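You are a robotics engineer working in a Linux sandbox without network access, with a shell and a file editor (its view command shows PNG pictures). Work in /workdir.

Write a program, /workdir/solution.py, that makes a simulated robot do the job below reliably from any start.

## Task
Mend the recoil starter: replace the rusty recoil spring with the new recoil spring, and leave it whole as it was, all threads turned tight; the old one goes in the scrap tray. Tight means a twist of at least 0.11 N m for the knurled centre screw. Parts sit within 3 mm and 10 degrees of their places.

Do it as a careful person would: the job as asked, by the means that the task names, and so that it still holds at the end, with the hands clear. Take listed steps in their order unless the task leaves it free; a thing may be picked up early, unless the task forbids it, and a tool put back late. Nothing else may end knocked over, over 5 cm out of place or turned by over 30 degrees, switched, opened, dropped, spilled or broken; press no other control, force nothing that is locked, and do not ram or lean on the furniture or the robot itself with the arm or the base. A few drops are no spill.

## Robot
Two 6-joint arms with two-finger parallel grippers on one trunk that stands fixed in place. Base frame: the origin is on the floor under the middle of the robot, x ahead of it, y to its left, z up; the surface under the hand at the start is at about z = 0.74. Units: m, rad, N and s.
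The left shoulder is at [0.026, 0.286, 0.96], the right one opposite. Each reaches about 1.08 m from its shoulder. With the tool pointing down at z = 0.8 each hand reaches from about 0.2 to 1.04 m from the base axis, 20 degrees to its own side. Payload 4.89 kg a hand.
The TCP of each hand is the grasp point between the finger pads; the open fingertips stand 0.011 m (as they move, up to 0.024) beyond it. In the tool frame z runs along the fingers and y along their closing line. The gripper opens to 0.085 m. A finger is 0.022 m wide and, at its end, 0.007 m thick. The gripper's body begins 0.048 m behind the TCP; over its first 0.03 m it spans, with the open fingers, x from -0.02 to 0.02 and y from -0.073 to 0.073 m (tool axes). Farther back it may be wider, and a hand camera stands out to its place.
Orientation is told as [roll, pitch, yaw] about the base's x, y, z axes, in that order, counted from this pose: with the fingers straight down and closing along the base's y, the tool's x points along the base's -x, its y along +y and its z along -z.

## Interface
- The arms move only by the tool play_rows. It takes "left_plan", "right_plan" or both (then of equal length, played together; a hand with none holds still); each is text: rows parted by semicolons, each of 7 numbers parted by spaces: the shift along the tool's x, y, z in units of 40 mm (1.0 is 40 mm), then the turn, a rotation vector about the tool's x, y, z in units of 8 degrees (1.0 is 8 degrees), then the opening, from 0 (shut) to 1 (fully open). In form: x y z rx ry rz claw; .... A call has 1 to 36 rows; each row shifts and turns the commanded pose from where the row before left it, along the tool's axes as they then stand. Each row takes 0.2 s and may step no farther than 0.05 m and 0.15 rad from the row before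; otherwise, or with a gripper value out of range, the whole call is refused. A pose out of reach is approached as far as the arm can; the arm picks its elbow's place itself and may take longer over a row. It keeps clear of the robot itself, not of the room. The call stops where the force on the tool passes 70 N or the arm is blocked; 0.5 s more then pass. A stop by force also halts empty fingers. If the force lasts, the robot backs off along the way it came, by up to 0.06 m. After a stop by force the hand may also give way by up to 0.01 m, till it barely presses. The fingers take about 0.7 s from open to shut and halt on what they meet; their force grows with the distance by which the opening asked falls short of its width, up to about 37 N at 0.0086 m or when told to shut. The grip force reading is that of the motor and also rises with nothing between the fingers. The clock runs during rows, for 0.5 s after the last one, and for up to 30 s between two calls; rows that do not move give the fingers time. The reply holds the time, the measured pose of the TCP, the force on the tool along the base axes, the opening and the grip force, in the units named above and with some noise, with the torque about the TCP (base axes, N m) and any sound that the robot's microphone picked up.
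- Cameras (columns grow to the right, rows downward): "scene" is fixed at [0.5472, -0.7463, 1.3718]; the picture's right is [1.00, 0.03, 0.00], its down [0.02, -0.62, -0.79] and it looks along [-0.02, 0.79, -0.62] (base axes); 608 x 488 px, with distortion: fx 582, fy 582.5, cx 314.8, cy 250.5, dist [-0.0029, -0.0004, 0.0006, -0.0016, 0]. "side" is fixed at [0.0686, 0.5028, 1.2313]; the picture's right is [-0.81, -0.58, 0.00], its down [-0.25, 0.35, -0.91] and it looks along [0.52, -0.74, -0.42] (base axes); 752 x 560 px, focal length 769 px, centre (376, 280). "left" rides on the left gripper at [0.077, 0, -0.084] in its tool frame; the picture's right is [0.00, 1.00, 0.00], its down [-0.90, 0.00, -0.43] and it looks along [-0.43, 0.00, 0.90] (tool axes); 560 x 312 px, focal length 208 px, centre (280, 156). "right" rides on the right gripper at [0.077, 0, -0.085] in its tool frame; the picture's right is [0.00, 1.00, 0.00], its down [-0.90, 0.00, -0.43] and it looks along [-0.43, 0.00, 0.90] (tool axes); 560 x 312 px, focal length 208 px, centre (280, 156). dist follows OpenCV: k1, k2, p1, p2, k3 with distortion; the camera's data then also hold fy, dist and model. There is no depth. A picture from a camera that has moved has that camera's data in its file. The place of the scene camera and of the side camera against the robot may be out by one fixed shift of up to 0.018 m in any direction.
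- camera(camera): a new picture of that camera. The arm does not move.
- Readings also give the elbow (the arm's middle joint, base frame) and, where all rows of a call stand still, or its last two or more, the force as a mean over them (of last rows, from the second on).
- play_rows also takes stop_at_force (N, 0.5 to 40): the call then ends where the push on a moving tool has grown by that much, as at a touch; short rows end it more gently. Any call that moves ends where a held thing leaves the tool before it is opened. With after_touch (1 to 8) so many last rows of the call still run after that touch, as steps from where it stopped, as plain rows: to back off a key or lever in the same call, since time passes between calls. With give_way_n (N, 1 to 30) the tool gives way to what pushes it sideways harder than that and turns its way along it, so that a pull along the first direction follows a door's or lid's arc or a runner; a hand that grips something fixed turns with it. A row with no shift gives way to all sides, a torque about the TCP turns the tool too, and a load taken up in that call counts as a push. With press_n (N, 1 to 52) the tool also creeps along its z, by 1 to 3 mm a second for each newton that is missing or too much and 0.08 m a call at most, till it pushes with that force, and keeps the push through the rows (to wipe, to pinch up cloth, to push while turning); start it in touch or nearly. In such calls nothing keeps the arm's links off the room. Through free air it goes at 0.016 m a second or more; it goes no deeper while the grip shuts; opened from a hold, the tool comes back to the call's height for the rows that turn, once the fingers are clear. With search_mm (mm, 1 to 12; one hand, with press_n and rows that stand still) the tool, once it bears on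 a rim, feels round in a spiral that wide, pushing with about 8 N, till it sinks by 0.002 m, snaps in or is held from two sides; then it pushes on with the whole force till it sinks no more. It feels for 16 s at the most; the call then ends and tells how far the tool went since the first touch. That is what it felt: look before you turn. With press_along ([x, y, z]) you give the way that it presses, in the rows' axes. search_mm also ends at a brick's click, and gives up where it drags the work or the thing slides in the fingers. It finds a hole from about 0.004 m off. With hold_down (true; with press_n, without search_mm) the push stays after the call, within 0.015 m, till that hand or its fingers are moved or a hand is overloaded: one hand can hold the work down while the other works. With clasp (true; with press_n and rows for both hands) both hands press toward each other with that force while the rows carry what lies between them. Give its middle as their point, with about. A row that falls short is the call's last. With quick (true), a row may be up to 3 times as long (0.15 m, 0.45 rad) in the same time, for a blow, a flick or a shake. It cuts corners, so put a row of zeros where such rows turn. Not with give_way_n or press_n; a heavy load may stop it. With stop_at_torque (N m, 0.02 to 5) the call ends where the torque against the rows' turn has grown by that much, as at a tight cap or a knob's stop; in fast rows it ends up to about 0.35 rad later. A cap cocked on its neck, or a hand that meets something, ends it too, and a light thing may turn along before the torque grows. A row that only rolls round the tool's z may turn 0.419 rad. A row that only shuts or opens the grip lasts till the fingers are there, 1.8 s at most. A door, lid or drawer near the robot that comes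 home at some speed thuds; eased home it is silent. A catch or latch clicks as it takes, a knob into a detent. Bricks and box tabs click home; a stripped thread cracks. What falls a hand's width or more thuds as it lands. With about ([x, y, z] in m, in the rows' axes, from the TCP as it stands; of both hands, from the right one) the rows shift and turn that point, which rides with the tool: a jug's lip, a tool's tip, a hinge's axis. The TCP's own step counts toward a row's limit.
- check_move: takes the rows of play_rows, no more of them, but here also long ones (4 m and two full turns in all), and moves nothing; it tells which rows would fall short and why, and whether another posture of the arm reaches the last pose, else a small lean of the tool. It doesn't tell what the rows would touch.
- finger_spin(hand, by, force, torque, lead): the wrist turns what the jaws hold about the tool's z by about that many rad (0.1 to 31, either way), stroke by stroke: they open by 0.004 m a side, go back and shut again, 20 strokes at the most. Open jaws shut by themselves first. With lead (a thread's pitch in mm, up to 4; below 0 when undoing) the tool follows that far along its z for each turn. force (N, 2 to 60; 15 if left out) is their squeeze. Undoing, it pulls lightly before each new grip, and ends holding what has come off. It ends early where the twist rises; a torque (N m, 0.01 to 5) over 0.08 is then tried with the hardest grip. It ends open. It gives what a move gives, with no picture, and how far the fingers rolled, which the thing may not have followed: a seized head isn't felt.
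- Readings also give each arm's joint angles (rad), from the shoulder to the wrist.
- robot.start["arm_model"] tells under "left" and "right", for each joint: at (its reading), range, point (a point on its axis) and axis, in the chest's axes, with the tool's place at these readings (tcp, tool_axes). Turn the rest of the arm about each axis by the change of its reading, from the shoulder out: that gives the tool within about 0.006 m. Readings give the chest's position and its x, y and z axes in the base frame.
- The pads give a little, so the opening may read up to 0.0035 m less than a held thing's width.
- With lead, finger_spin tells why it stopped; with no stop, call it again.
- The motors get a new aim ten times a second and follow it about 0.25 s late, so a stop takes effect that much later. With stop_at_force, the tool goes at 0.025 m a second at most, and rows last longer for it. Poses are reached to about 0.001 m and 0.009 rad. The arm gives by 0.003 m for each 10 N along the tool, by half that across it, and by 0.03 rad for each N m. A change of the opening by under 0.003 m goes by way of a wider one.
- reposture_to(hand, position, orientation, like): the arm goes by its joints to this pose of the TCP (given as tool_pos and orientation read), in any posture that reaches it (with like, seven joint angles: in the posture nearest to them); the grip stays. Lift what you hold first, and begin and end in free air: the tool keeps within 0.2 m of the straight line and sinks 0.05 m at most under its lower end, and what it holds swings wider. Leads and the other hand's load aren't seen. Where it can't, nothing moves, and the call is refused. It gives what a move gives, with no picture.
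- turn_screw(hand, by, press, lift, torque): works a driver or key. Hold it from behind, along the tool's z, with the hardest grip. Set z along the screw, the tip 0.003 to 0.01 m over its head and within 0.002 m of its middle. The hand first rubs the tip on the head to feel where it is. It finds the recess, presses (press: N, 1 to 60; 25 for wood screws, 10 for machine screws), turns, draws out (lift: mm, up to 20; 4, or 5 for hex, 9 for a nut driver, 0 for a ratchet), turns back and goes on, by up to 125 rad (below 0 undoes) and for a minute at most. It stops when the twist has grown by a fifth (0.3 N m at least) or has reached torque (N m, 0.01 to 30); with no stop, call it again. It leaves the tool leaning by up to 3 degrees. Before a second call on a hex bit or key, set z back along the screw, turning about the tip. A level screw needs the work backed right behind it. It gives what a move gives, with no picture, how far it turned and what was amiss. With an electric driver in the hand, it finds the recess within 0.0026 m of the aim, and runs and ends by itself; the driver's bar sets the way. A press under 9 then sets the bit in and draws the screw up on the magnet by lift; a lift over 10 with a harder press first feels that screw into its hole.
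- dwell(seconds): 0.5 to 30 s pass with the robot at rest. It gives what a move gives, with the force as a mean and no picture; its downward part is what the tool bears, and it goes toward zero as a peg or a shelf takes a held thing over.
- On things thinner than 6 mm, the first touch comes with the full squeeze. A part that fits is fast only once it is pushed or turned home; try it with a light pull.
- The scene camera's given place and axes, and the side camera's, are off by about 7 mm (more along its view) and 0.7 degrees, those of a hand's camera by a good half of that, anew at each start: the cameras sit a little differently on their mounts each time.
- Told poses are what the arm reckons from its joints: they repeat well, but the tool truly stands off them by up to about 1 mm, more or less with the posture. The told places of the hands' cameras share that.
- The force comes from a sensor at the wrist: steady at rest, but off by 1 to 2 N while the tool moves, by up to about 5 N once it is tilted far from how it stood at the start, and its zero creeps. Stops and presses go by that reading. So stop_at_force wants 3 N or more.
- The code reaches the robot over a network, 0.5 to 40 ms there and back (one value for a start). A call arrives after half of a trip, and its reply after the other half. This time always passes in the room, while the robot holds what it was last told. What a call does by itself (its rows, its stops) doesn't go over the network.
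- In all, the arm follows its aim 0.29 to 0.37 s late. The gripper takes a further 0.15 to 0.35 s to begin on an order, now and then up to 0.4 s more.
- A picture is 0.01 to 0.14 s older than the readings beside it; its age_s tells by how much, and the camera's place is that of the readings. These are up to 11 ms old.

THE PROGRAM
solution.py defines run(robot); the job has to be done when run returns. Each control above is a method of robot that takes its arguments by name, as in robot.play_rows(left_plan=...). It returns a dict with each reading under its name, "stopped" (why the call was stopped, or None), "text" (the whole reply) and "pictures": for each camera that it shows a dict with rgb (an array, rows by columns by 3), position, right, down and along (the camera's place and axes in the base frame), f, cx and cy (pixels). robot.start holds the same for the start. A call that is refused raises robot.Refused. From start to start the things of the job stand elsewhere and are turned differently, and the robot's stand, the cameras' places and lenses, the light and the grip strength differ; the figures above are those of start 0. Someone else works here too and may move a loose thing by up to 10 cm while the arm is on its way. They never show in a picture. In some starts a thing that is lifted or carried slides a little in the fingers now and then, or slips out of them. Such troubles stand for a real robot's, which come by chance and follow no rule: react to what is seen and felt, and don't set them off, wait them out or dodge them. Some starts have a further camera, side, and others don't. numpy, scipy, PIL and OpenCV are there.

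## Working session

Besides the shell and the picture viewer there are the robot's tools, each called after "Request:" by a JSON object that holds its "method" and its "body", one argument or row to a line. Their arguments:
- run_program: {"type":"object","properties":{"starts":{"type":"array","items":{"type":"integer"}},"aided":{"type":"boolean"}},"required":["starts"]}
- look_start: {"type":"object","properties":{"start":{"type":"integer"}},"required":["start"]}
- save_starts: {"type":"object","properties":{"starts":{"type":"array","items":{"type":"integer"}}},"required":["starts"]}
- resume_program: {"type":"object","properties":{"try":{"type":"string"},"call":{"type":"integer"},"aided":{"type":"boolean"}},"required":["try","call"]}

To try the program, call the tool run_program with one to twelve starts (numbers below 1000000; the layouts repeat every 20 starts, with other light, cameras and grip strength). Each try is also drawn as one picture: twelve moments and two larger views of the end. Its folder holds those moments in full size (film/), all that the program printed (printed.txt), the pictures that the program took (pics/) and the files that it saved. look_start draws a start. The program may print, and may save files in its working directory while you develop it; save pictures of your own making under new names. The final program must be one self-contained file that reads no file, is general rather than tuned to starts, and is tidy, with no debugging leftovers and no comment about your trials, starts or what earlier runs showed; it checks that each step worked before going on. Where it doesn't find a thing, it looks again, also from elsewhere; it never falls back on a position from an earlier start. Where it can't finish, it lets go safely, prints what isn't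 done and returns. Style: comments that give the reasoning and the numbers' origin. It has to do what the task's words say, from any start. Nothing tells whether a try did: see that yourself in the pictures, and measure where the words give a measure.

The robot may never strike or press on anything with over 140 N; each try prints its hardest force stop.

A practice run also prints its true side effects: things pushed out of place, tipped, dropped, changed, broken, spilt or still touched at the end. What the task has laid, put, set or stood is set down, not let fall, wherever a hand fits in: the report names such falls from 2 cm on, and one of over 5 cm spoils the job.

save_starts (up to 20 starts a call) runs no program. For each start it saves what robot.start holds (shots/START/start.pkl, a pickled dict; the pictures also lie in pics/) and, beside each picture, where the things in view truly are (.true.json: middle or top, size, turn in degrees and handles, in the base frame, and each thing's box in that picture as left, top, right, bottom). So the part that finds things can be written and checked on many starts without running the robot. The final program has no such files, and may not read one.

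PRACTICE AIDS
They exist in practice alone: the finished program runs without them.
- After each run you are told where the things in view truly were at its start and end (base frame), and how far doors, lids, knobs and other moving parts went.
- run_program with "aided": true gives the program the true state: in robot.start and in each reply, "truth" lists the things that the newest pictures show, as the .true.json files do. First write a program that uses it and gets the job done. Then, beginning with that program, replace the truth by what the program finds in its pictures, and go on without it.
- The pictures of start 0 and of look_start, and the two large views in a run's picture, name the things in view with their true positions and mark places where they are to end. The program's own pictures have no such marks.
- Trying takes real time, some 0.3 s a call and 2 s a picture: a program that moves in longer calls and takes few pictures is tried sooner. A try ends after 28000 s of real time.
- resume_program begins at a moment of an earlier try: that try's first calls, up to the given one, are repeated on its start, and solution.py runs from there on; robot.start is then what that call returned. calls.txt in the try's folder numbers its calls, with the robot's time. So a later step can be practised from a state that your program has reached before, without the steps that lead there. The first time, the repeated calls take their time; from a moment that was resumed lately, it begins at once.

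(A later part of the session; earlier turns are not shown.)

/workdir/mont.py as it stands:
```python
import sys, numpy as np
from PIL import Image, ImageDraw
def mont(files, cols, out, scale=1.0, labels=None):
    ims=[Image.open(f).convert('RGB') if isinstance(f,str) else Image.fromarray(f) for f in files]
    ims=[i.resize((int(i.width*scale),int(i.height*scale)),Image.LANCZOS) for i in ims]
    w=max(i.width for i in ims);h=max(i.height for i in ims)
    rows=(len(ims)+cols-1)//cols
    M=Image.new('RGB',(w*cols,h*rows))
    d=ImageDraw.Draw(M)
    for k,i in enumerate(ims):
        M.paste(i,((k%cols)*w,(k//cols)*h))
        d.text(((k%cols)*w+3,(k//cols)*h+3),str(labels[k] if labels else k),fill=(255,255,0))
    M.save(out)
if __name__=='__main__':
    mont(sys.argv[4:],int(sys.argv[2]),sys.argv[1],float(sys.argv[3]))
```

```bash
cd /workdir && cat dev/harness.py; cat mk.sh; cat pk.py; tail -120 runs/019_start2/log.txt | cut -c1-260
```

```text
# ======== development harness
_run = run
class _Log:
    def __init__(s, robot):
        s.r=robot; s.Refused=robot.Refused; s.T={}; s.n=0; s.k=0; s.last=robot.start; s.f=open('log.txt','w',buffering=1); s.job=None
        s.upd(robot.start); s.start={k:v for k,v in robot.start.items() if k!='truth'}; s.hist=[]
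    def upd(s, r):
        k=0
        for t in r.get('truth',[]):
            if 'centre' not in t: continue
            n=t['name']
            if 'pawl' in n: n+=str(k); k+=1
            s.T[n]=t
    def __getattr__(s, n):
        import pickle,inspect
        f=getattr(s.r,n)
        def g(**kw):
            r=f(**kw); s.upd(r); s.n+=1
            st=[x.function for x in inspect.stack(0)[1:]]
            st='>'.join(x for x in reversed(st[:st.index('run')]) if x not in('<lambda>','play','shift'))
            h=s.job.arm.hand
            if n=='camera':
                a=s.job.arm
                pickle.dump({'pic':r['pictures'][kw['camera']],'p':a.tcp,'R':a.axes,'w':a.width,'truth':r.get('truth'),'mount':a.mount.copy(),'post':s.job.post,'stand':s.job.stand,'tray':s.job.tray,'st':st},open('c%03d.pkl'%s.n,'wb'))
                s.f.write('%3d PIC %s\n'%(s.n,st))
            elif n!='check_move':
                p=np.array(r[h+'_tool_pos']); o=r[h+'_orientation']; R=about_z(o[2])@turn([0,o[1],0])@turn([o[0],0,0])@DOWN
                l='%3d %6.1f %s p%s o%s w%.1f F%s'%(s.n,r['time_s'],st,(p*1e3).round(1).tolist(),np.round(o,2).tolist(),r[h+'_grip_width']*1e3,r[h+'_ft_force'])
                H=s.job.held
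                if H is not None:
                    nm,dz={'new spring':('new recoil spring',.0065),'rusty spring':('rusty recoil spring',.0065),'rope reel':('rope reel',.018),'cam plate':('cam plate',.006),'centre screw':('knurled centre screw',.001)}.get(H[0].name,('',0))
                    if nm in s.T:
                        t=s.T[nm]; b=np.array(t['centre'])-dz*(R@H[2])[:,2]
                        l+=' HELD %s true%s est%s tilt %s/%.0f'%(nm[:5],((R.T@(b-p))*1e3).round(1).tolist(),(H[1]*1e3).round(1).tolist(),t.get('tilt'),math.degrees(np.linalg.norm(pose_of(p,R@H[2])[3:5])))
                ex=[x for x in r['text'].split('\n') if not x.startswith(('left_','right_','chest','time','strokes','stops so far'))]
                if ex: l+=' !! '+' | '.join(ex)[:260]
                s.f.write(l+'\n')
            s.hist.append((n,st,dict(s.T)))
            return {k:v for k,v in r.items() if k!='truth'}
        return g
def run(robot):
    import builtins,pickle,traceback
    global Job,print
    L=_Log(robot); J=Job
    def mk(r):
        L.job=J(r); return L.job
    Job=mk
    def print(*a):
        L.f.write('### '+' '.join(map(str,a))+'\n'); builtins.print(*a)
    try: _run(L)
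    except Exception: print(traceback.format_exc())
    finally:
        Job=J
        L.f.write('post %s stand %s mount %s spots %s\n'%(L.job.post,L.job.stand,L.job.arm.mount.round(4),{k.name:v.round(3).tolist() for k,v in L.job.spots.items()}))
        pickle.dump(L.hist,open('hist.pkl','wb'))
#!/bin/sh
cat /workdir/main.py /workdir/dev/harness.py > /workdir/solution.py && python3 -m py_compile /workdir/solution.py
import pickle,sys
from mont import mont
def show(files,cols,scale,out='m.png',crop=None):
    ims=[pickle.load(open(f,'rb'))['pic']['rgb'] for f in files]
    if crop: ims=[i[crop[1]:crop[3],crop[0]:crop[2]] for i in ims]
    mont(ims,cols,out,scale,[f.split('/')[-1] for f in files])
293 PIC take>locate>look_down>look
294  659.8 take>locate>seek>views_from_high>grip p[506.7, 19.7, 879.8] o[0.0, 0.0, 0.0] w85.1 F[0.6, 1.1, 1.0] !! left joints allow a turn about the tool's z of: [3.491, -2.443]
295  662.7 take>locate>seek>views_from_high>travel>move_to_height>move p[507.5, 19.5, 1120.4] o[0.0, 0.0, 0.0] w85.1 F[0.6, 1.2, 0.3] !! left joints allow a turn about the tool's z of: [3.491, -2.443]
296  664.0 take>locate>seek>views_from_high>travel>move p[507.6, 19.5, 1120.4] o[0.0, 0.0, 0.0] w85.1 F[0.6, 1.1, 0.0] !! left joints allow a turn about the tool's z of: [3.491, -2.443]
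297 PIC take>locate>seek>views_from_high>look
298  665.3 take>locate>look_down>travel>move p[507.6, 19.5, 1120.4] o[0.0, 0.0, 0.0] w85.1 F[0.7, 1.2, 0.3] !! left joints allow a turn about the tool's z of: [3.491, -2.443]
299  668.1 take>locate>look_down>travel>move p[506.3, 20.6, 880.0] o[0.0, 0.0, 0.0] w85.1 F[0.9, 1.0, 0.9] !! left joints allow a turn about the tool's z of: [3.491, -2.443]
300 PIC take>locate>look_down>look
301  669.1 take>locate>seek>views_from_high>grip p[506.3, 20.7, 880.1] o[0.0, 0.0, 0.0] w85.1 F[0.7, 0.9, 0.9] !! left joints allow a turn about the tool's z of: [3.491, -2.443]
302  671.9 take>locate>seek>views_from_high>travel>move_to_height>move p[506.3, 19.7, 1120.4] o[0.0, 0.0, 0.0] w85.1 F[1.1, 1.1, -0.2] !! left joints allow a turn about the tool's z of: [3.491, -2.443]
303  673.2 take>locate>seek>views_from_high>travel>move p[507.5, 19.3, 1120.4] o[0.0, 0.0, 0.0] w85.1 F[0.8, 1.3, -0.1] !! left joints allow a turn about the tool's z of: [3.491, -2.443]
304 PIC take>locate>seek>views_from_high>look
305  674.5 take>locate>look_down>travel>move p[506.7, 18.9, 1120.3] o[0.0, 0.0, 0.0] w85.1 F[0.9, 1.4, 0.6] !! left joints allow a turn about the tool's z of: [3.491, -2.443]
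306  677.4 take>locate>look_down>travel>move p[507.8, 19.7, 879.9] o[-0.0, -0.0, 0.0] w85.1 F[0.8, 1.3, 0.5] !! left joints allow a turn about the tool's z of: [3.491, -2.443]
307 PIC take>locate>look_down>look
308  678.3 take>locate>seek>views_from_high>grip p[507.7, 19.7, 880.0] o[-0.0, -0.0, 0.0] w85.1 F[1.2, 1.4, 0.7] !! left joints allow a turn about the tool's z of: [3.491, -2.443]
309  681.1 take>locate>seek>views_from_high>travel>move_to_height>move p[507.4, 19.8, 1120.5] o[-0.0, -0.0, 0.0] w85.1 F[1.0, 1.1, 0.2] !! left joints allow a turn about the tool's z of: [3.491, -2.443]
310  682.4 take>locate>seek>views_from_high>travel>move p[507.5, 19.7, 1120.5] o[0.01, -0.0, 0.0] w85.1 F[0.9, 0.9, 0.0] !! left joints allow a turn about the tool's z of: [3.491, -2.443]
311 PIC take>locate>seek>views_from_high>look
312  683.7 take>locate>look_down>travel>move p[507.5, 19.8, 1120.5] o[-0.0, -0.0, 0.0] w85.1 F[1.0, 1.2, 0.0] !! left joints allow a turn about the tool's z of: [3.491, -2.443]
313  686.6 take>locate>look_down>travel>move p[506.6, 19.3, 879.8] o[0.0, 0.0, 0.0] w85.1 F[1.0, 0.6, 0.9] !! left joints allow a turn about the tool's z of: [3.491, -2.443]
314 PIC take>locate>look_down>look
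315  687.5 take>locate>seek>views_from_high>grip p[506.6, 19.3, 879.9] o[0.0, 0.0, 0.0] w85.1 F[1.1, 1.1, 0.9] !! left joints allow a turn about the tool's z of: [3.491, -2.443]
316  690.4 take>locate>seek>views_from_high>travel>move_to_height>move p[506.9, 19.7, 1120.4] o[0.0, 0.0, 0.0] w85.1 F[1.0, 1.3, 0.0] !! left joints allow a turn about the tool's z of: [3.491, -2.443]
317  691.6 take>locate>seek>views_from_high>travel>move p[507.9, 19.4, 1120.2] o[0.0, 0.0, 0.0] w85.1 F[0.6, 1.2, 0.2] !! left joints allow a turn about the tool's z of: [3.491, -2.443]
318 PIC take>locate>seek>views_from_high>look
### Trying again: the centre screw does not show clearly.
319  693.3 take>grip p[507.8, 19.4, 1120.2] o[0.0, 0.0, 0.0] w38.0 F[0.9, 1.1, 0.1] !! left joints allow a turn about the tool's z of: [3.491, -2.443]
320  694.6 take>locate>look_down>travel>move p[507.3, 20.2, 1120.3] o[0.0, 0.0, 0.0] w38.0 F[1.0, 1.0, 0.3] !! left joints allow a turn about the tool's z of: [3.491, -2.443]
321  697.5 take>locate>look_down>travel>move p[507.3, 19.3, 880.4] o[-0.0, 0.0, 0.0] w38.0 F[1.2, 1.1, 0.1] !! left joints allow a turn about the tool's z of: [3.491, -2.443]
322 PIC take>locate>look_down>look
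323  699.4 take>locate>seek>views_from_high>grip p[507.3, 19.3, 880.5] o[-0.0, 0.0, 0.0] w85.1 F[1.1, 1.2, 0.3] !! left joints allow a turn about the tool's z of: [3.491, -2.443]
324  702.0 take>locate>seek>views_from_high>travel>move_to_height>move p[506.6, 19.3, 1120.1] o[-0.0, 0.0, 0.0] w85.1 F[1.0, 1.0, 0.0] !! left joints allow a turn about the tool's z of: [3.491, -2.443]
325  703.3 take>locate>seek>views_from_high>travel>move p[506.7, 19.3, 1120.1] o[-0.0, 0.0, 0.0] w85.1 F[1.0, 1.1, 0.0] !! left joints allow a turn about the tool's z of: [3.491, -2.443]
326 PIC take>locate>seek>views_from_high>look
327  704.6 take>locate>look_down>travel>move p[507.6, 19.5, 1119.9] o[0.01, -0.0, 0.0] w85.1 F[0.8, 1.1, 0.0] !! left joints allow a turn about the tool's z of: [3.491, -2.443]
328  707.3 take>locate>look_down>travel>move p[507.7, 20.2, 880.1] o[0.0, -0.0, 0.0] w85.1 F[1.2, 1.3, 0.3] !! left joints allow a turn about the tool's z of: [3.491, -2.443]
329 PIC take>locate>look_down>look
330  708.2 take>locate>seek>views_from_high>grip p[507.7, 20.1, 880.2] o[0.0, -0.0, 0.0] w85.1 F[1.2, 1.3, 0.3] !! left joints allow a turn about the tool's z of: [3.491, -2.443]
331  710.9 take>locate>seek>views_from_high>travel>move_to_height>move p[507.0, 20.0, 1119.8] o[0.0, -0.0, 0.0] w85.1 F[1.0, 0.8, -0.2] !! left joints allow a turn about the tool's z of: [3.491, -2.443]
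332  712.1 take>locate>seek>views_from_high>travel>move p[507.1, 20.0, 1119.8] o[0.0, -0.0, 0.0] w85.1 F[1.1, 1.1, -0.4] !! left joints allow a turn about the tool's z of: [3.491, -2.443]
333 PIC take>locate>seek>views_from_high>look
334  713.4 take>locate>look_down>travel>move p[506.5, 19.8, 1119.7] o[-0.0, 0.0, 0.0] w85.1 F[1.0, 1.1, 0.6] !! left joints allow a turn about the tool's z of: [3.491, -2.443]
335  716.1 take>locate>look_down>travel>move p[506.9, 19.9, 880.0] o[0.0, 0.0, 0.0] w85.1 F[1.1, 1.2, 0.9] !! left joints allow a turn about the tool's z of: [3.491, -2.443]
336 PIC take>locate>look_down>look
337  717.0 take>locate>seek>views_from_high>grip p[506.9, 19.9, 880.1] o[0.0, 0.0, 0.0] w85.1 F[1.2, 1.3, 1.0] !! left joints allow a turn about the tool's z of: [3.491, -2.443]
338  719.9 take>locate>seek>views_from_high>travel>move_to_height>move p[506.5, 20.2, 1120.5] o[0.0, 0.0, 0.0] w85.1 F[1.3, 1.2, 0.0] !! left joints allow a turn about the tool's z of: [3.491, -2.443]
339  721.2 take>locate>seek>views_from_high>travel>move p[506.6, 20.1, 1120.5] o[0.0, 0.0, 0.0] w85.1 F[1.2, 1.2, 0.0] !! left joints allow a turn about the tool's z of: [3.491, -2.443]
340 PIC take>locate>seek>views_from_high>look
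341  722.5 take>locate>look_down>travel>move p[507.3, 19.5, 1120.3] o[0.0, 0.0, 0.0] w85.1 F[1.2, 1.4, 0.0] !! left joints allow a turn about the tool's z of: [3.491, -2.443]
342  725.3 take>locate>look_down>travel>move p[507.7, 19.3, 879.8] o[-0.0, 0.0, 0.0] w85.1 F[1.4, 1.0, 0.4] !! left joints allow a turn about the tool's z of: [3.491, -2.443]
343 PIC take>locate>look_down>look
344  726.3 take>locate>seek>views_from_high>grip p[507.7, 19.3, 879.9] o[-0.0, 0.0, 0.0] w85.1 F[1.3, 1.0, 0.3] !! left joints allow a turn about the tool's z of: [3.491, -2.443]
345  729.1 take>locate>seek>views_from_high>travel>move_to_height>move p[507.4, 19.4, 1120.5] o[-0.0, 0.0, 0.0] w85.1 F[1.1, 1.1, -0.2] !! left joints allow a turn about the tool's z of: [3.491, -2.443]
346  730.4 take>locate>seek>views_from_high>travel>move p[507.5, 19.4, 1120.5] o[-0.0, 0.0, 0.0] w85.1 F[1.0, 1.3, 0.0] !! left joints allow a turn about the tool's z of: [3.491, -2.443]
347 PIC take>locate>seek>views_from_high>look
### Trying again: the centre screw does not show clearly.
348  732.1 take>grip p[507.5, 19.3, 1120.5] o[-0.0, 0.0, 0.0] w38.0 F[1.1, 1.5, -0.3] !! left joints allow a turn about the tool's z of: [3.491, -2.443]
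349  733.4 take>locate>look_down>travel>move p[507.2, 20.2, 1120.8] o[0.0, 0.0, 0.0] w38.0 F[0.9, 1.1, -0.1] !! left joints allow a turn about the tool's z of: [3.491, -2.443]
350  736.2 take>locate>look_down>travel>move p[506.9, 19.6, 880.5] o[0.0, -0.0, 0.0] w38.0 F[1.2, 1.2, 0.8] !! left joints allow a turn about the tool's z of: [3.491, -2.443]
351 PIC take>locate>look_down>look
352  738.0 take>locate>seek>views_from_high>grip p[506.9, 19.6, 880.6] o[0.0, -0.0, 0.0] w85.1 F[1.2, 1.3, 0.6] !! left joints allow a turn about the tool's z of: [3.491, -2.443]
353  740.6 take>locate>seek>views_from_high>travel>move_to_height>move p[506.9, 19.6, 1120.1] o[0.0, -0.0, 0.0] w85.1 F[1.4, 1.2, 0.1] !! left joints allow a turn about the tool's z of: [3.491, -2.443]
354  741.9 take>locate>seek>views_from_high>travel>move p[507.1, 19.6, 1120.0] o[-0.0, 0.0, 0.0] w85.1 F[1.1, 1.3, 0.4] !! left joints allow a turn about the tool's z of: [3.491, -2.443]
355 PIC take>locate>seek>views_from_high>look
356  743.2 take>locate>look_down>travel>move p[507.1, 19.6, 1120.1] o[-0.0, 0.0, 0.0] w85.1 F[1.0, 1.0, 0.2] !! left joints allow a turn about the tool's z of: [3.491, -2.443]
357  746.1 take>locate>look_down>travel>move p[508.0, 20.8, 879.7] o[0.0, -0.0, 0.0] w85.1 F[1.0, 1.4, 0.9] !! left joints allow a turn about the tool's z of: [3.491, -2.443]
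358 PIC take>locate>look_down>look
359  747.0 take>locate>seek>views_from_high>grip p[508.0, 20.8, 879.8] o[0.0, -0.0, 0.0] w85.1 F[1.1, 1.2, 0.7] !! left joints allow a turn about the tool's z of: [3.491, -2.443]
360  749.9 take>locate>seek>views_from_high>travel>move_to_height>move p[508.1, 18.9, 1120.3] o[0.0, -0.0, 0.0] w85.1 F[1.3, 1.2, -0.2] !! left joints allow a turn about the tool's z of: [3.491, -2.443]
361  751.1 take>locate>seek>views_from_high>travel>move p[507.8, 20.0, 1120.2] o[0.0, -0.0, 0.0] w85.1 F[1.3, 1.1, -0.2] !! left joints allow a turn about the tool's z of: [3.491, -2.443]
362 PIC take>locate>seek>views_from_high>look
363  752.4 take>locate>look_down>travel>move p[506.9, 19.6, 1120.1] o[-0.0, 0.0, 0.0] w85.1 F[1.4, 1.2, 0.4] !! left joints allow a turn about the tool's z of: [3.491, -2.443]
364  755.3 take>locate>look_down>travel>move p[506.4, 20.4, 879.7] o[0.0, 0.0, 0.0] w85.1 F[1.6, 1.1, 0.9] !! left joints allow a turn about the tool's z of: [3.491, -2.443]
365 PIC take>locate>look_down>look
366  756.2 take>locate>seek>views_from_high>grip p[506.4, 20.5, 879.8] o[0.0, 0.0, 0.0] w85.1 F[1.3, 1.3, 0.9] !! left joints allow a turn about the tool's z of: [3.491, -2.443]
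367  759.1 take>locate>seek>views_from_high>travel>move_to_height>move p[506.5, 20.1, 1120.0] o[0.0, 0.0, 0.0] w85.1 F[1.0, 1.2, 0.0] !! left joints allow a turn about the tool's z of: [3.491, -2.443]
368  760.4 take>locate>seek>views_from_high>travel>move p[507.8, 19.3, 1120.1] o[0.0, 0.0, 0.0] w85.1 F[1.2, 1.3, -0.1] !! left joints allow a turn about the tool's z of: [3.491, -2.443]
369 PIC take>locate>seek>views_from_high>look
370  761.6 take>locate>look_down>travel>move p[507.8, 19.3, 1120.1] o[0.0, 0.0, 0.0] w85.1 F[1.2, 1.3, 0.1] !! left joints allow a turn about the tool's z of: [3.491, -2.443]
371  764.5 take>locate>look_down>travel>move p[508.0, 19.6, 880.0] o[0.0, 0.0, 0.0] w85.1 F[1.5, 1.2, 0.9] !! left joints allow a turn about the tool's z of: [3.491, -2.443]
372 PIC take>locate>look_down>look
373  765.4 take>locate>seek>views_from_high>grip p[508.0, 19.6, 880.1] o[0.0, 0.0, 0.0] w85.1 F[1.3, 1.1, 0.7] !! left joints allow a turn about the tool's z of: [3.491, -2.443]
374  768.3 take>locate>seek>views_from_high>travel>move_to_height>move p[507.5, 19.5, 1120.0] o[0.0, 0.0, 0.0] w85.1 F[0.9, 1.0, 0.3] !! left joints allow a turn about the tool's z of: [3.491, -2.443]
375  769.5 take>locate>seek>views_from_high>travel>move p[507.6, 19.6, 1120.1] o[-0.0, -0.0, 0.0] w85.1 F[1.3, 1.4, 0.1] !! left joints allow a turn about the tool's z of: [3.491, -2.443]
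376 PIC take>locate>seek>views_from_high>look
### Trying again: the centre screw does not show clearly.
377  771.0 take>grip p[507.5, 19.6, 1120.0] o[-0.0, -0.0, 0.0] w38.0 F[1.2, 1.1, 0.2] !! left joints allow a turn about the tool's z of: [3.491, -2.443]
378  772.3 take>locate>look_down>travel>move p[507.1, 20.4, 1120.2] o[0.0, 0.0, 0.0] w38.0 F[1.1, 1.0, 0.7] !! left joints allow a turn about the tool's z of: [3.491, -2.443]
379  775.2 take>locate>look_down>travel>move p[507.1, 19.5, 879.8] o[0.0, 0.0, 0.0] w38.0 F[1.4, 1.3, 0.7] !! left joints allow a turn about the tool's z of: [3.491, -2.443]
380 PIC take>locate>look_down>look
381  776.7 take>locate>seek>views_from_high>grip p[507.0, 19.6, 880.0] o[-0.0, -0.0, 0.0] w85.1 F[1.2, 1.3, 0.7] !! left joints allow a turn about the tool's z of: [3.491, -2.443]
382  779.5 take>locate>seek>views_from_high>travel>move_to_height>move p[506.3, 19.8, 1119.9] o[-0.0, -0.0, 0.0] w85.1 F[1.2, 1.5, -0.1] !! left joints allow a turn about the tool's z of: [3.491, -2.443]
383  780.8 take>locate>seek>views_from_high>travel>move p[506.3, 19.8, 1119.8] o[-0.0, -0.0, 0.0] w85.1 F[1.3, 1.4, 0.0] !! left joints allow a turn about the tool's z of: [3.491, -2.443]
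384 PIC take>locate>seek>views_from_high>look
385  782.1 take>locate>look_down>travel>move p[507.4, 20.0, 1119.9] o[-0.0, -0.0, 0.0] w85.1 F[1.1, 1.4, 0.0] !! left joints allow a turn about the tool's z of: [3.491, -2.443]
386  784.8 take>locate>look_down>travel>move p[507.3, 20.8, 880.1] o[0.0, 0.0, 0.0] w85.1 F[1.7, 1.2, 0.7] !! left joints allow a turn about the tool's z of: [3.491, -2.443]
387 PIC take>locate>look_down>look
388  785.7 take>locate>seek>views_from_high>grip p[507.3, 20.9, 880.2] o[0.0, 0.0, 0.0] w85.1 F[1.6, 1.2, 0.6] !! left joints allow a turn about the tool's z of: [3.491, -2.443]
389  788.4 take>locate>seek>views_from_high>travel>move_to_height>move p[507.2, 20.3, 1120.0] o[0.0, 0.0, 0.0] w85.1 F[1.3, 1.5, -0.2] !! left joints allow a turn about the tool's z of: [3.491, -2.443]
390  789.6 take>locate>seek>views_from_high>travel>move p[507.3, 20.3, 1120.0] o[0.0, 0.0, 0.0] w85.1 F[1.2, 1.5, -0.1] !! left joints allow a turn about the tool's z of: [3.491, -2.443]
391 PIC take>locate>seek>views_from_high>look
392  790.9 take>locate>look_down>travel>move p[507.3, 19.4, 1119.7] o[0.0, 0.0, 0.0] w85.1 F[1.3, 1.8, 0.5] !! left joints allow a turn about the tool's z of: [3.491, -2.443]
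393  793.6 take>locate>look_down>travel>move p[507.7, 19.5, 880.2] o[-0.0, 0.0, 0.0] w85.1 F[1.3, 1.3, 0.9] !! left joints allow a turn about the tool's z of: [3.491, -2.443]
394 PIC take>locate>look_down>look
395  794.5 take>locate>seek>views_from_high>grip p[507.7, 19.5, 880.3] o[-0.0, 0.0, 0.0] w85.1 F[1.2, 1.6, 0.7] !! left joints allow a turn about the tool's z of: [3.491, -2.443]
396  797.2 take>locate>seek>views_from_high>travel>move_to_height>move p[507.6, 20.2, 1120.1] o[-0.0, 0.0, 0.0] w85.1 F[1.3, 1.6, 0.1] !! left joints allow a turn about the tool's z of: [3.491, -2.443]
397  798.4 take>locate>seek>views_from_high>travel>move p[507.6, 20.2, 1120.0] o[-0.0, 0.0, 0.0] w85.1 F[1.3, 1.5, 0.3] !! left joints allow a turn about the tool's z of: [3.491, -2.443]
398 PIC take>locate>seek>views_from_high>look
399  799.7 take>locate>look_down>travel>move p[507.6, 20.2, 1120.0] o[-0.0, 0.0, 0.0] w85.1 F[1.3, 1.4, 0.2] !! left joints allow a turn about the tool's z of: [3.491, -2.443]
400  802.7 take>locate>look_down>travel>move p[507.4, 20.7, 879.6] o[0.0, 0.0, 0.0] w85.1 F[1.3, 1.7, 1.0] !! left joints allow a turn about the tool's z of: [3.491, -2.443]
401 PIC take>locate>look_down>look
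402  803.6 take>locate>seek>views_from_high>grip p[507.4, 20.7, 879.5] o[0.0, 0.0, 0.0] w85.1 F[1.1, 1.6, 0.9] !! left joints allow a turn about the tool's z of: [3.491, -2.443]
403  806.5 take>locate>seek>views_from_high>travel>move_to_height>move p[506.9, 20.2, 1120.1] o[0.0, 0.0, 0.0] w85.1 F[1.2, 1.6, -0.1] !! left joints allow a turn about the tool's z of: [3.491, -2.443]
404  807.8 take>locate>seek>views_from_high>travel>move p[506.8, 20.3, 1120.1] o[-0.0, 0.0, 0.0] w85.1 F[1.5, 1.5, 0.1] !! left joints allow a turn about the tool's z of: [3.491, -2.443]
405 PIC take>locate>seek>views_from_high>look
### Trying again: the centre screw does not show clearly.
### Stopped: the centre screw could not be put in its place. Not done: put the screw back and turn it tight.
406  809.0 finish>move_to_height>move p[506.8, 20.3, 1120.1] o[-0.0, 0.0, 0.0] w85.1 F[1.3, 1.5, 0.3] !! left joints allow a turn about the tool's z of: [3.491, -2.443]
post [0.50973868 0.02055648] stand [ 0.49983219 -0.14416707] mount [-0.0042 -0.003  -0.0039 -0.0006  0.0035  0.0093] spots {'cam plate': [0.47, 0.206], 'rope reel': [0.35, 0.161]}
```

```bash
cd /workdir && sed -n 328,625p main.py
```

```text
            normals *= (np.sign(((out - at) * normals).sum(1)) / (np.linalg.norm(normals, axis=1) + 1e-12))[:, None]
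            if snap and index == 0:
                at = view.snap(at, normals, outline.weights, snap)
            marks.append((normals, *view.edges(at, normals, outline.weights, reach)))
        # A Gauss-Newton step, in units of the spread; far-off edges lose their say (Cauchy weights).
        left = misses(state)
        slope = np.array([misses(state + step / 100) - left for step in np.diag(spread)[free]]).T * 100
        pull = (guess - state)[free] / spread[free]
        change = np.zeros(len(pull))
        for scale in [10 * reach] + 7 * [max(0.4, reach / 5)]:
            weighted = slope.T / (scale ** 2 + (left + slope @ change) ** 2)
            change = np.linalg.solve(weighted @ slope + np.eye(len(pull)), pull - weighted @ left)
        state[free] += change * spread[free]
    mount[:] = state[6:]
    in_sight = max(sum(seen.sum() for _, _, seen, _ in marks), 0.4 * len(outline.points) * len(views))
    return state[:6], (abs(misses(state)) < 1).sum() / in_sight


def detect(view, thing, near, within, z=BENCH_Z):
    """The pose of a thing that rests level at the height z, at most so far from near; or None."""
    plan = Plan(view, near, within + thing.rings[-1][2] + 0.006, z + thing.face)
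    yaws = np.arange(0, thing.period, math.pi / 12) if thing.period else [0.0]
    spread = [0.01, 0.01, 0, 0, 0, 0.2 * bool(thing.period)]
    # From high up a part is 20 pixels across and glare eats its edges; the close look settles it.
    needed = thing.support / 2 if isinstance(thing, Part) and view.origin[2] > HIGH_Z else thing.support
    for xy in plan.matches(thing.rings):
        pose, support = max((fit([view], thing, [*xy, z, 0, 0, yaw], spread, snap=8) for yaw in yaws),
                            key=lambda result: result[1])
        if support >= needed and apart(pose, near) <= within:
            return pose
    return None


def pawl_yaw(view, reel):
    """The direction of the line through the two yellow pawls, whose tops are 0.038 over the reel's underside."""
    plan = Plan(view, reel, 0.034, reel[2] + 0.038, cell=0.0005)
    spots = plan.xy[plan.has("yellow")]
    if len(spots) < 400:    # a third of one pawl
        raise Setback("the pawls are not to be seen on the reel")
    (xx, xy), (_, yy) = np.cov(spots.T)
    return math.atan2(2 * xy, xx - yy) / 2


def roomy_yaw(view, part, pose):
    """The yaw of the hand at which both open fingers come down over bare bench."""
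    plan = Plan(view, pose, 0.07, BENCH_Z)
    offset, bare = plan.xy - pose[:2], plan.has("wood")

    def room(yaw):
        across, along = np.moveaxis(abs(offset @ about_z(yaw)[:2, :2]), -1, 0)
        under = (across < 0.016) & (along > part.radius + 0.005) & (along < part.radius + 0.032) & plan.seen
        return bare[under].mean() - 0.05 * abs(yaw) if under.any() else 0

    return max(np.radians(np.arange(-90, 91, 15)), key=room)


# ---------------------------------------------------------------- moving

class Arm:
    def __init__(self, robot, hand):
        self.robot, self.hand, self.reading = robot, hand, robot.start
        model = robot.start["arm_model"][hand]
        self.base = np.add(robot.start["chest position"], model["point"][0])[:2]
        self.wrist_sign = np.sign(np.dot(model["axis"][-1], model["tool_axes"][2]))
        self.side = np.sign(self.base[1])
        self.claw = 1.0
        self.mount = np.zeros(6)
        self.aim = self.tcp, self.axes      # the commanded pose, from which rows count

    def read(self, name):
        return np.array(self.reading[f"{self.hand}_{name}"])

    @property
    def tcp(self):
        return self.read("tool_pos")

    @property
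    def axes(self):
        roll, pitch, yaw = self.read("orientation")
        return about_z(yaw) @ turn([0, pitch, 0]) @ turn([roll, 0, 0]) @ DOWN

    @property
    def width(self):
        return float(self.read("grip_width"))

    def bearing(self, xy):
        return math.atan2(xy[1] - self.base[1], xy[0] - self.base[0])

    def within(self, xy, reach):
        """xy, drawn in toward the arm's base if it lies farther out than reach."""
        return self.base + (np.asarray(xy)[:2] - self.base) * min(1, reach / apart(xy, self.base))

    def plan(self, rows):
        return {f"{self.hand}_plan": ";".join(" ".join(f"{v:.5f}" for v in [*row, self.claw]) for row in rows)}

    def play(self, rows, **options):
        """Gives why the rows were stopped, or None."""
        for first in range(0, len(rows), 36):
            self.reading = self.robot.play_rows(**self.plan(rows[first:first + 36]), **options)
            if self.reading["stopped"]:
                self.aim = self.tcp, self.axes
                break
        return self.reading["stopped"]

    def rows_to(self, tcp, axes, step):
        start, facing = self.aim
        change = facing.T @ axes
        roll = math.atan2(change[1, 0] - change[0, 1], change[0, 0] + change[1, 1])
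        swing = turn_vector(change @ about_z(-roll))
        # Roll the way round that does not cross the wrist's stop, which lies near half a turn.
        wrist = self.read("joint angles")[-1]
        roll = self.wrist_sign * (wrap(wrist + self.wrist_sign * roll) - wrist)
        count = max(1, math.ceil(max(np.linalg.norm(tcp - start) / step, (abs(roll) + np.linalg.norm(swing)) / 0.14)))
        stages = [facing @ turn(swing * k / count) @ about_z(roll * k / count) for k in range(count + 1)]
        return [[*(a.T @ (tcp - start) / count / 0.04), *(turn_vector(a.T @ b) / math.radians(8))]
                for a, b in zip(stages, stages[1:])]

    def move(self, tcp, axes=None, step=0.03, guard=None):
        """Go in a straight line and come to rest. guard ends the move at a touch of that force."""
        axes = self.aim[1] if axes is None else axes
        options = {"stop_at_force": guard} if guard else {}
        stopped = self.play(self.rows_to(tcp, axes, 0.005 if guard else step) + 2 * [6 * [0]], **options)
        if not stopped:
            # The joints hunt by half a millimetre about their aim, so a reading counts only by half.
            trust = 0.5 if np.linalg.norm(self.tcp - tcp) < 0.0015 else 1.0
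            self.aim = tcp + trust * (self.tcp - tcp), axes @ turn(trust * turn_vector(axes.T @ self.axes))
        elif not guard:
            raise Setback(stopped)
        return stopped

    def move_to_height(self, z, **options):
        return self.move(point(self.aim[0], z), **options)

    def settle(self, tcp, axes):
        """A short move that has to end well within the 1 mm of play that the parts have."""
        for _ in range(3):
            if self.move(tcp, axes, guard=TOUCH):
                raise Setback("something is in the way")
            if apart(self.tcp, tcp) < 0.0004:
                break

    def travel(self, tcp, axes):
        """Up first and down last, so that the crossing is at the greater height."""
        if tcp[2] > self.tcp[2] + 0.002:
            self.move_to_height(tcp[2])
        self.move(point(tcp, max(tcp[2], self.aim[0][2])), axes)
        if tcp[2] < self.tcp[2] - 0.002:
            self.move(tcp, axes)

    def reaches(self, tcp, axes):
        return "every row is in reach" in self.robot.check_move(**self.plan(self.rows_to(tcp, axes, 0.15)))["text"]

    def grip(self, width):
        self.claw = min(1.0, width / 0.085)
        self.play([6 * [0]])

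    def feel_for_hole(self):
        self.play(4 * [6 * [0]], press_n=8, search_mm=3.5)
        self.aim = self.tcp, self.axes

    def spin(self, angle, force, torque):
        """Turn the screw between the fingers, following its thread. Gives how far the fingers rolled."""
        self.reading = self.robot.finger_spin(hand=self.hand, by=angle, force=force, torque=torque,
                                              lead=math.copysign(PITCH_MM, angle))
        self.aim = self.tcp, self.axes
        self.claw = 0.0 if self.read("finger_force") > 5 else self.width / 0.085
        return abs(self.reading.get("fingers rolled", 0.0))

    def look(self):
        picture = self.robot.camera(camera=self.hand)["pictures"][self.hand]
        return View(picture, self.tcp, self.axes, self.width, self.mount)


# ---------------------------------------------------------------- the job

class Job:
    def __init__(self, robot):
        self.arm, self.idle = Arm(robot, "left"), Arm(robot, "right")
        self.post = self.stand = self.tray = None
        self.seen = {}          # part -> where it was last seen or left
        self.spots = {}         # part -> its spot on the bench
        self.bench = None       # cells of the bench, and how much bare room lies round each
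        self.held = None        # the part in the fingers, its place and its axes in the tool frame
        self.reel_yaw = None    # how the reel was turned in the starter

    def steps(self):
        return [
            ("find the starter, the screw stand, the tray and the new spring", self.survey),
            ("undo the centre screw", self.unscrew),
            ("put the screw in its stand", lambda: self.shift(SCREW, self.into_stand)),
            ("take the cam plate off", lambda: self.shift(CAM_PLATE, self.onto_bench)),
            ("take the reel off", lambda: self.shift(REEL, self.onto_bench)),
            ("put the rusty spring in the scrap tray", lambda: self.shift(OLD_SPRING, self.into_tray)),
            ("fit the new spring", lambda: self.shift(NEW_SPRING, self.onto_post)),
            ("put the reel back", lambda: self.shift(REEL, self.onto_post)),
            ("put the cam plate back", lambda: self.shift(CAM_PLATE, self.onto_post)),
            ("put the screw back and turn it tight", lambda: self.shift(SCREW, self.screw_home)),
        ]

    # ------------------------------------------------------------ finding things

    def look_down(self, xy):
        self.arm.travel(point(self.arm.within(xy, REACH), LOW_Z), DOWN)
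        return self.arm.look()

    def views_from_high(self, near):
        """Views of the bench, first about near and then from elsewhere, each with the spot it is aimed at."""
        arm = self.arm
        arm.grip(0.085)
        for ahead, aside in [(0, 0), (-0.2, 0), (0.2, 0), (0, -0.3), (0, 0.3), (-0.2, -0.3), (0.2, -0.3)]:
            spot = np.add(near[:2], [ahead, aside * arm.side])
            # Keep 0.3 m off the idle hand and short of the wall behind the bench; the lens is wide enough.
            xy = arm.within([max(spot[0], 0.3), arm.side * max(arm.side * spot[1], -0.25)], 0.76)
            yaw = arm.bearing(spot) if apart(xy, spot) > 0.1 else 0
            arm.travel(point(xy, HIGH_Z), about_z(yaw) @ DOWN)
            yield arm.look(), spot

    def seek(self, thing, near):
        for view, spot in self.views_from_high(near):
            pose = self.recognise(view, thing, spot, 0.4)
            if pose is not None:
                return pose
        raise GiveUp(f"the {thing.name} is nowhere to be seen")

    def recognise(self, view, thing, near, within):
        """Where a thing is in a view. One picture has no depth, so each thing it may rest on is tried."""
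        rests = []
        if isinstance(thing, Part):
            rests.append((self.post, 0.006, thing.seat + THREAD * (thing is SCREW)))
        if thing is SCREW:
            rests.append((self.stand, 0.006, SOCKET_TOP))
        if thing is OLD_SPRING:
            rests.append((self.tray, 0.05, TRAY_FLOOR))
        for rest in rests + [(near, within, BENCH_Z)]:
            pose = detect(view, thing, *rest)
            if pose is not None:
                return pose
        return None

    def locate(self, part):
        """A part's pose and the view that shows it, with the hand over it."""
        for _ in range(4):
            near = self.seen[part]
            view = self.look_down(near)
            pose = self.recognise(view, part, near, 0.2)
            self.seen[part] = self.seek(part, near) if pose is None else pose
            if pose is not None and apart(pose, near) < 0.02:
                return pose, view
        raise Setback(f"the {part.name} does not show clearly")

    def survey(self):
        for arm in (self.arm, self.idle):
            arm.move_to_height(max(HIGH_Z, arm.tcp[2]))
        self.park(self.idle)
        starter = self.seek(STARTER, (0.6, 0.1))
        if starter[1] < -0.05:      # better reached by the other arm
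            self.arm, self.idle = self.idle, self.arm
            self.park(self.idle)
        self.post = starter[:2]
        stand = self.seek(STAND, self.post)
        self.calibrate(starter, stand)
        self.seen = {part: self.post for part in (SCREW, CAM_PLATE, REEL, OLD_SPRING)}
        self.map_bench()
        self.tray = self.seek(TRAY, self.stand)
        self.seen[NEW_SPRING] = self.seek(NEW_SPRING, self.post - [0.1, 0])

    @staticmethod
    def park(arm):
        arm.travel(np.array([0.45, 0.55 * arm.side, HIGH_Z + 0.03]), DOWN)

    def calibrate(self, starter, stand):
        """Find the post and the camera's mount together. The starter is fixed, so whatever
        seems to move as the wrist turns over it, or as the hand steps aside, is the mount's error."""
        arm = self.arm
        views = [self.look_down(starter)]
        starter, _ = fit(views, STARTER, starter, [0.02, 0.02, 0, 0, 0, 0.1], snap=24)
        for yaw in (math.pi / 2, -math.pi / 2):
            arm.travel(point(starter, LOW_Z - 0.01), about_z(yaw) @ DOWN)
            views.append(arm.look())
        views.append(self.look_down((starter[:2] + 2 * stand[:2]) / 3))
        starter, support = fit(views, STARTER, starter, [0.02, 0.02, 0, 0, 0, 0.1], (8, 5, 3, 2, 2), 24, calibrate=True)
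        stand = detect(self.look_down(stand), STAND, stand, 0.03)
        if support < 0.6 or stand is None:
            raise Setback("the close views do not bear out the view from high up")
        self.post, self.stand = starter[:2], stand[:2]

    def map_bench(self):
        view, spot = next(self.views_from_high(self.post - [0.1, 0]))
        plan = Plan(view, spot, 0.5, BENCH_Z, cell=0.005)
        bare = cv2.medianBlur(plan.has("wood").astype(np.uint8), 3)     # knots in the wood are no obstacle
        self.bench = plan.xy, cv2.distanceTransform(np.pad(bare, 1), cv2.DIST_L2, 5)[1:-1, 1:-1] * plan.cell

    def bench_spot(self, part):
        """A spot near the starter with room for the open hand, on the robot's side of the tall leaflet."""
        if part not in self.spots:
            xy, room = self.bench
            beyond = (xy - self.post) @ self.post / np.linalg.norm(self.post)
            reach = np.linalg.norm(xy - self.arm.base, axis=-1)
```

```bash
cd /workdir && sed -i 's/ !! left joints allow a turn about the tool.s z of: \[[^]]*\]//' runs/019_start2/log.txt; grep -n "screw_home" runs/019_start2/log.txt | cut -c1-330 | head -50; grep -n '###' runs/019_start2/log.txt
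```

```text
200:200  532.9 screw_home>insert>carry>lift>move_to_height>move p[499.7, -143.8, 870.5] o[0.0, -0.0, -0.01] w23.9 F[0.6, 0.6, -0.7] HELD knurl true[-0.2, -0.2, 25.5] est[0.2, -0.1, 25.6] tilt 0/0
201:201  535.7 screw_home>insert>carry>move p[509.8, 20.5, 870.5] o[0.0, -0.0, -0.01] w23.9 F[0.4, 0.5, -0.6] HELD knurl true[-0.1, -0.5, 25.5] est[0.2, -0.1, 25.6] tilt 0/0
202:202 PIC screw_home>insert>carry>measure_held>look
203:203  537.2 screw_home>insert>settle>move p[509.4, 20.1, 865.8] o[0.02, 0.08, -0.01] w23.9 F[0.5, 0.7, 0.0] HELD knurl true[-0.6, -0.6, 25.8] est[-2.2, 0.1, 28.1] tilt 5/0
204:204  538.5 screw_home>insert>settle>move p[509.6, 20.1, 864.7] o[0.03, 0.08, -0.0] w23.9 F[0.3, 0.4, 0.0] HELD knurl true[-0.4, -0.8, 25.7] est[-2.2, 0.1, 28.1] tilt 5/0
205:205  539.7 screw_home>insert>lower>move_to_height>move p[510.1, 19.8, 859.1] o[0.03, 0.08, -0.0] w23.9 F[0.5, 0.4, 1.9] HELD knurl true[0.1, -0.5, 25.2] est[-2.2, 0.1, 28.1] tilt 5/0 | stopped in row 4 (left hand): the force on the tool changed by as much as was asked; the commanded pose now lies on the row's line, as far al
206:206  541.0 screw_home>insert>release>grip p[510.1, 19.8, 859.1] o[0.03, 0.08, -0.0] w38.4 F[0.3, 0.7, 1.0] HELD knurl true[-143.9, -20.6, 95.7] est[-2.2, 0.1, 28.1] tilt 180/0
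207:207  543.6 screw_home>insert>release>move p[512.2, 19.1, 894.2] o[0.03, 0.08, -0.0] w38.4 F[0.3, 0.5, -0.3]
208:208 PIC screw_home>insert>expect>look
225:224  568.4 screw_home>insert>carry>lift>move_to_height>move p[645.9, 1.4, 870.5] o[-0.0, -0.0, 0.0] w23.9 F[0.6, 0.9, -0.9] HELD knurl true[-0.1, -0.4, 13.5] est[0.0, -0.2, 25.8] tilt 180/0
226:225  570.9 screw_home>insert>carry>move p[509.7, 21.4, 870.0] o[-0.0, -0.0, 0.0] w23.9 F[1.2, 1.0, -0.5] HELD knurl true[-0.3, -0.4, 13.0] est[0.0, -0.2, 25.8] tilt 180/0
227:226 PIC screw_home>insert>carry>measure_held>look
228:227  572.4 screw_home>insert>settle>move p[508.7, 20.5, 864.3] o[-0.0, -0.0, 0.0] w23.9 F[0.6, 0.9, -0.2] HELD knurl true[-0.3, -0.5, 13.3] est[-1.2, 0.2, 27.1] tilt 180/0
229:228  574.1 screw_home>insert>lower>move_to_height>move p[508.5, 20.6, 849.7] o[-0.0, -0.0, 0.0] w23.9 F[0.9, 0.8, 0.1] HELD knurl true[-0.5, -0.6, 13.7] est[-1.2, 0.2, 27.1] tilt 180/0
230:229  575.3 screw_home>insert>release>grip p[508.5, 20.6, 849.8] o[-0.0, -0.0, 0.0] w38.4 F[0.9, 0.9, 0.8] HELD knurl true[-0.5, -0.6, 15.8] est[-1.2, 0.2, 27.1] tilt 180/0
231:230  577.8 screw_home>insert>release>move p[508.4, 20.5, 884.9] o[-0.0, -0.0, 0.0] w38.4 F[0.7, 0.8, -0.5]
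232:231 PIC screw_home>insert>expect>look
209:### Trying again: the centre screw does not show where it was put.
233:### Trying again: the centre screw does not show where it was put.
263:### Trying again: the centre screw does not show clearly.
293:### Trying again: the centre screw does not show clearly.
323:### Trying again: the centre screw does not show clearly.
353:### Trying again: the centre screw does not show clearly.
383:### Trying again: the centre screw does not show clearly.
413:### Trying again: the centre screw does not show clearly.
414:### Stopped: the centre screw could not be put in its place. Not done: put the screw back and turn it tight.
```

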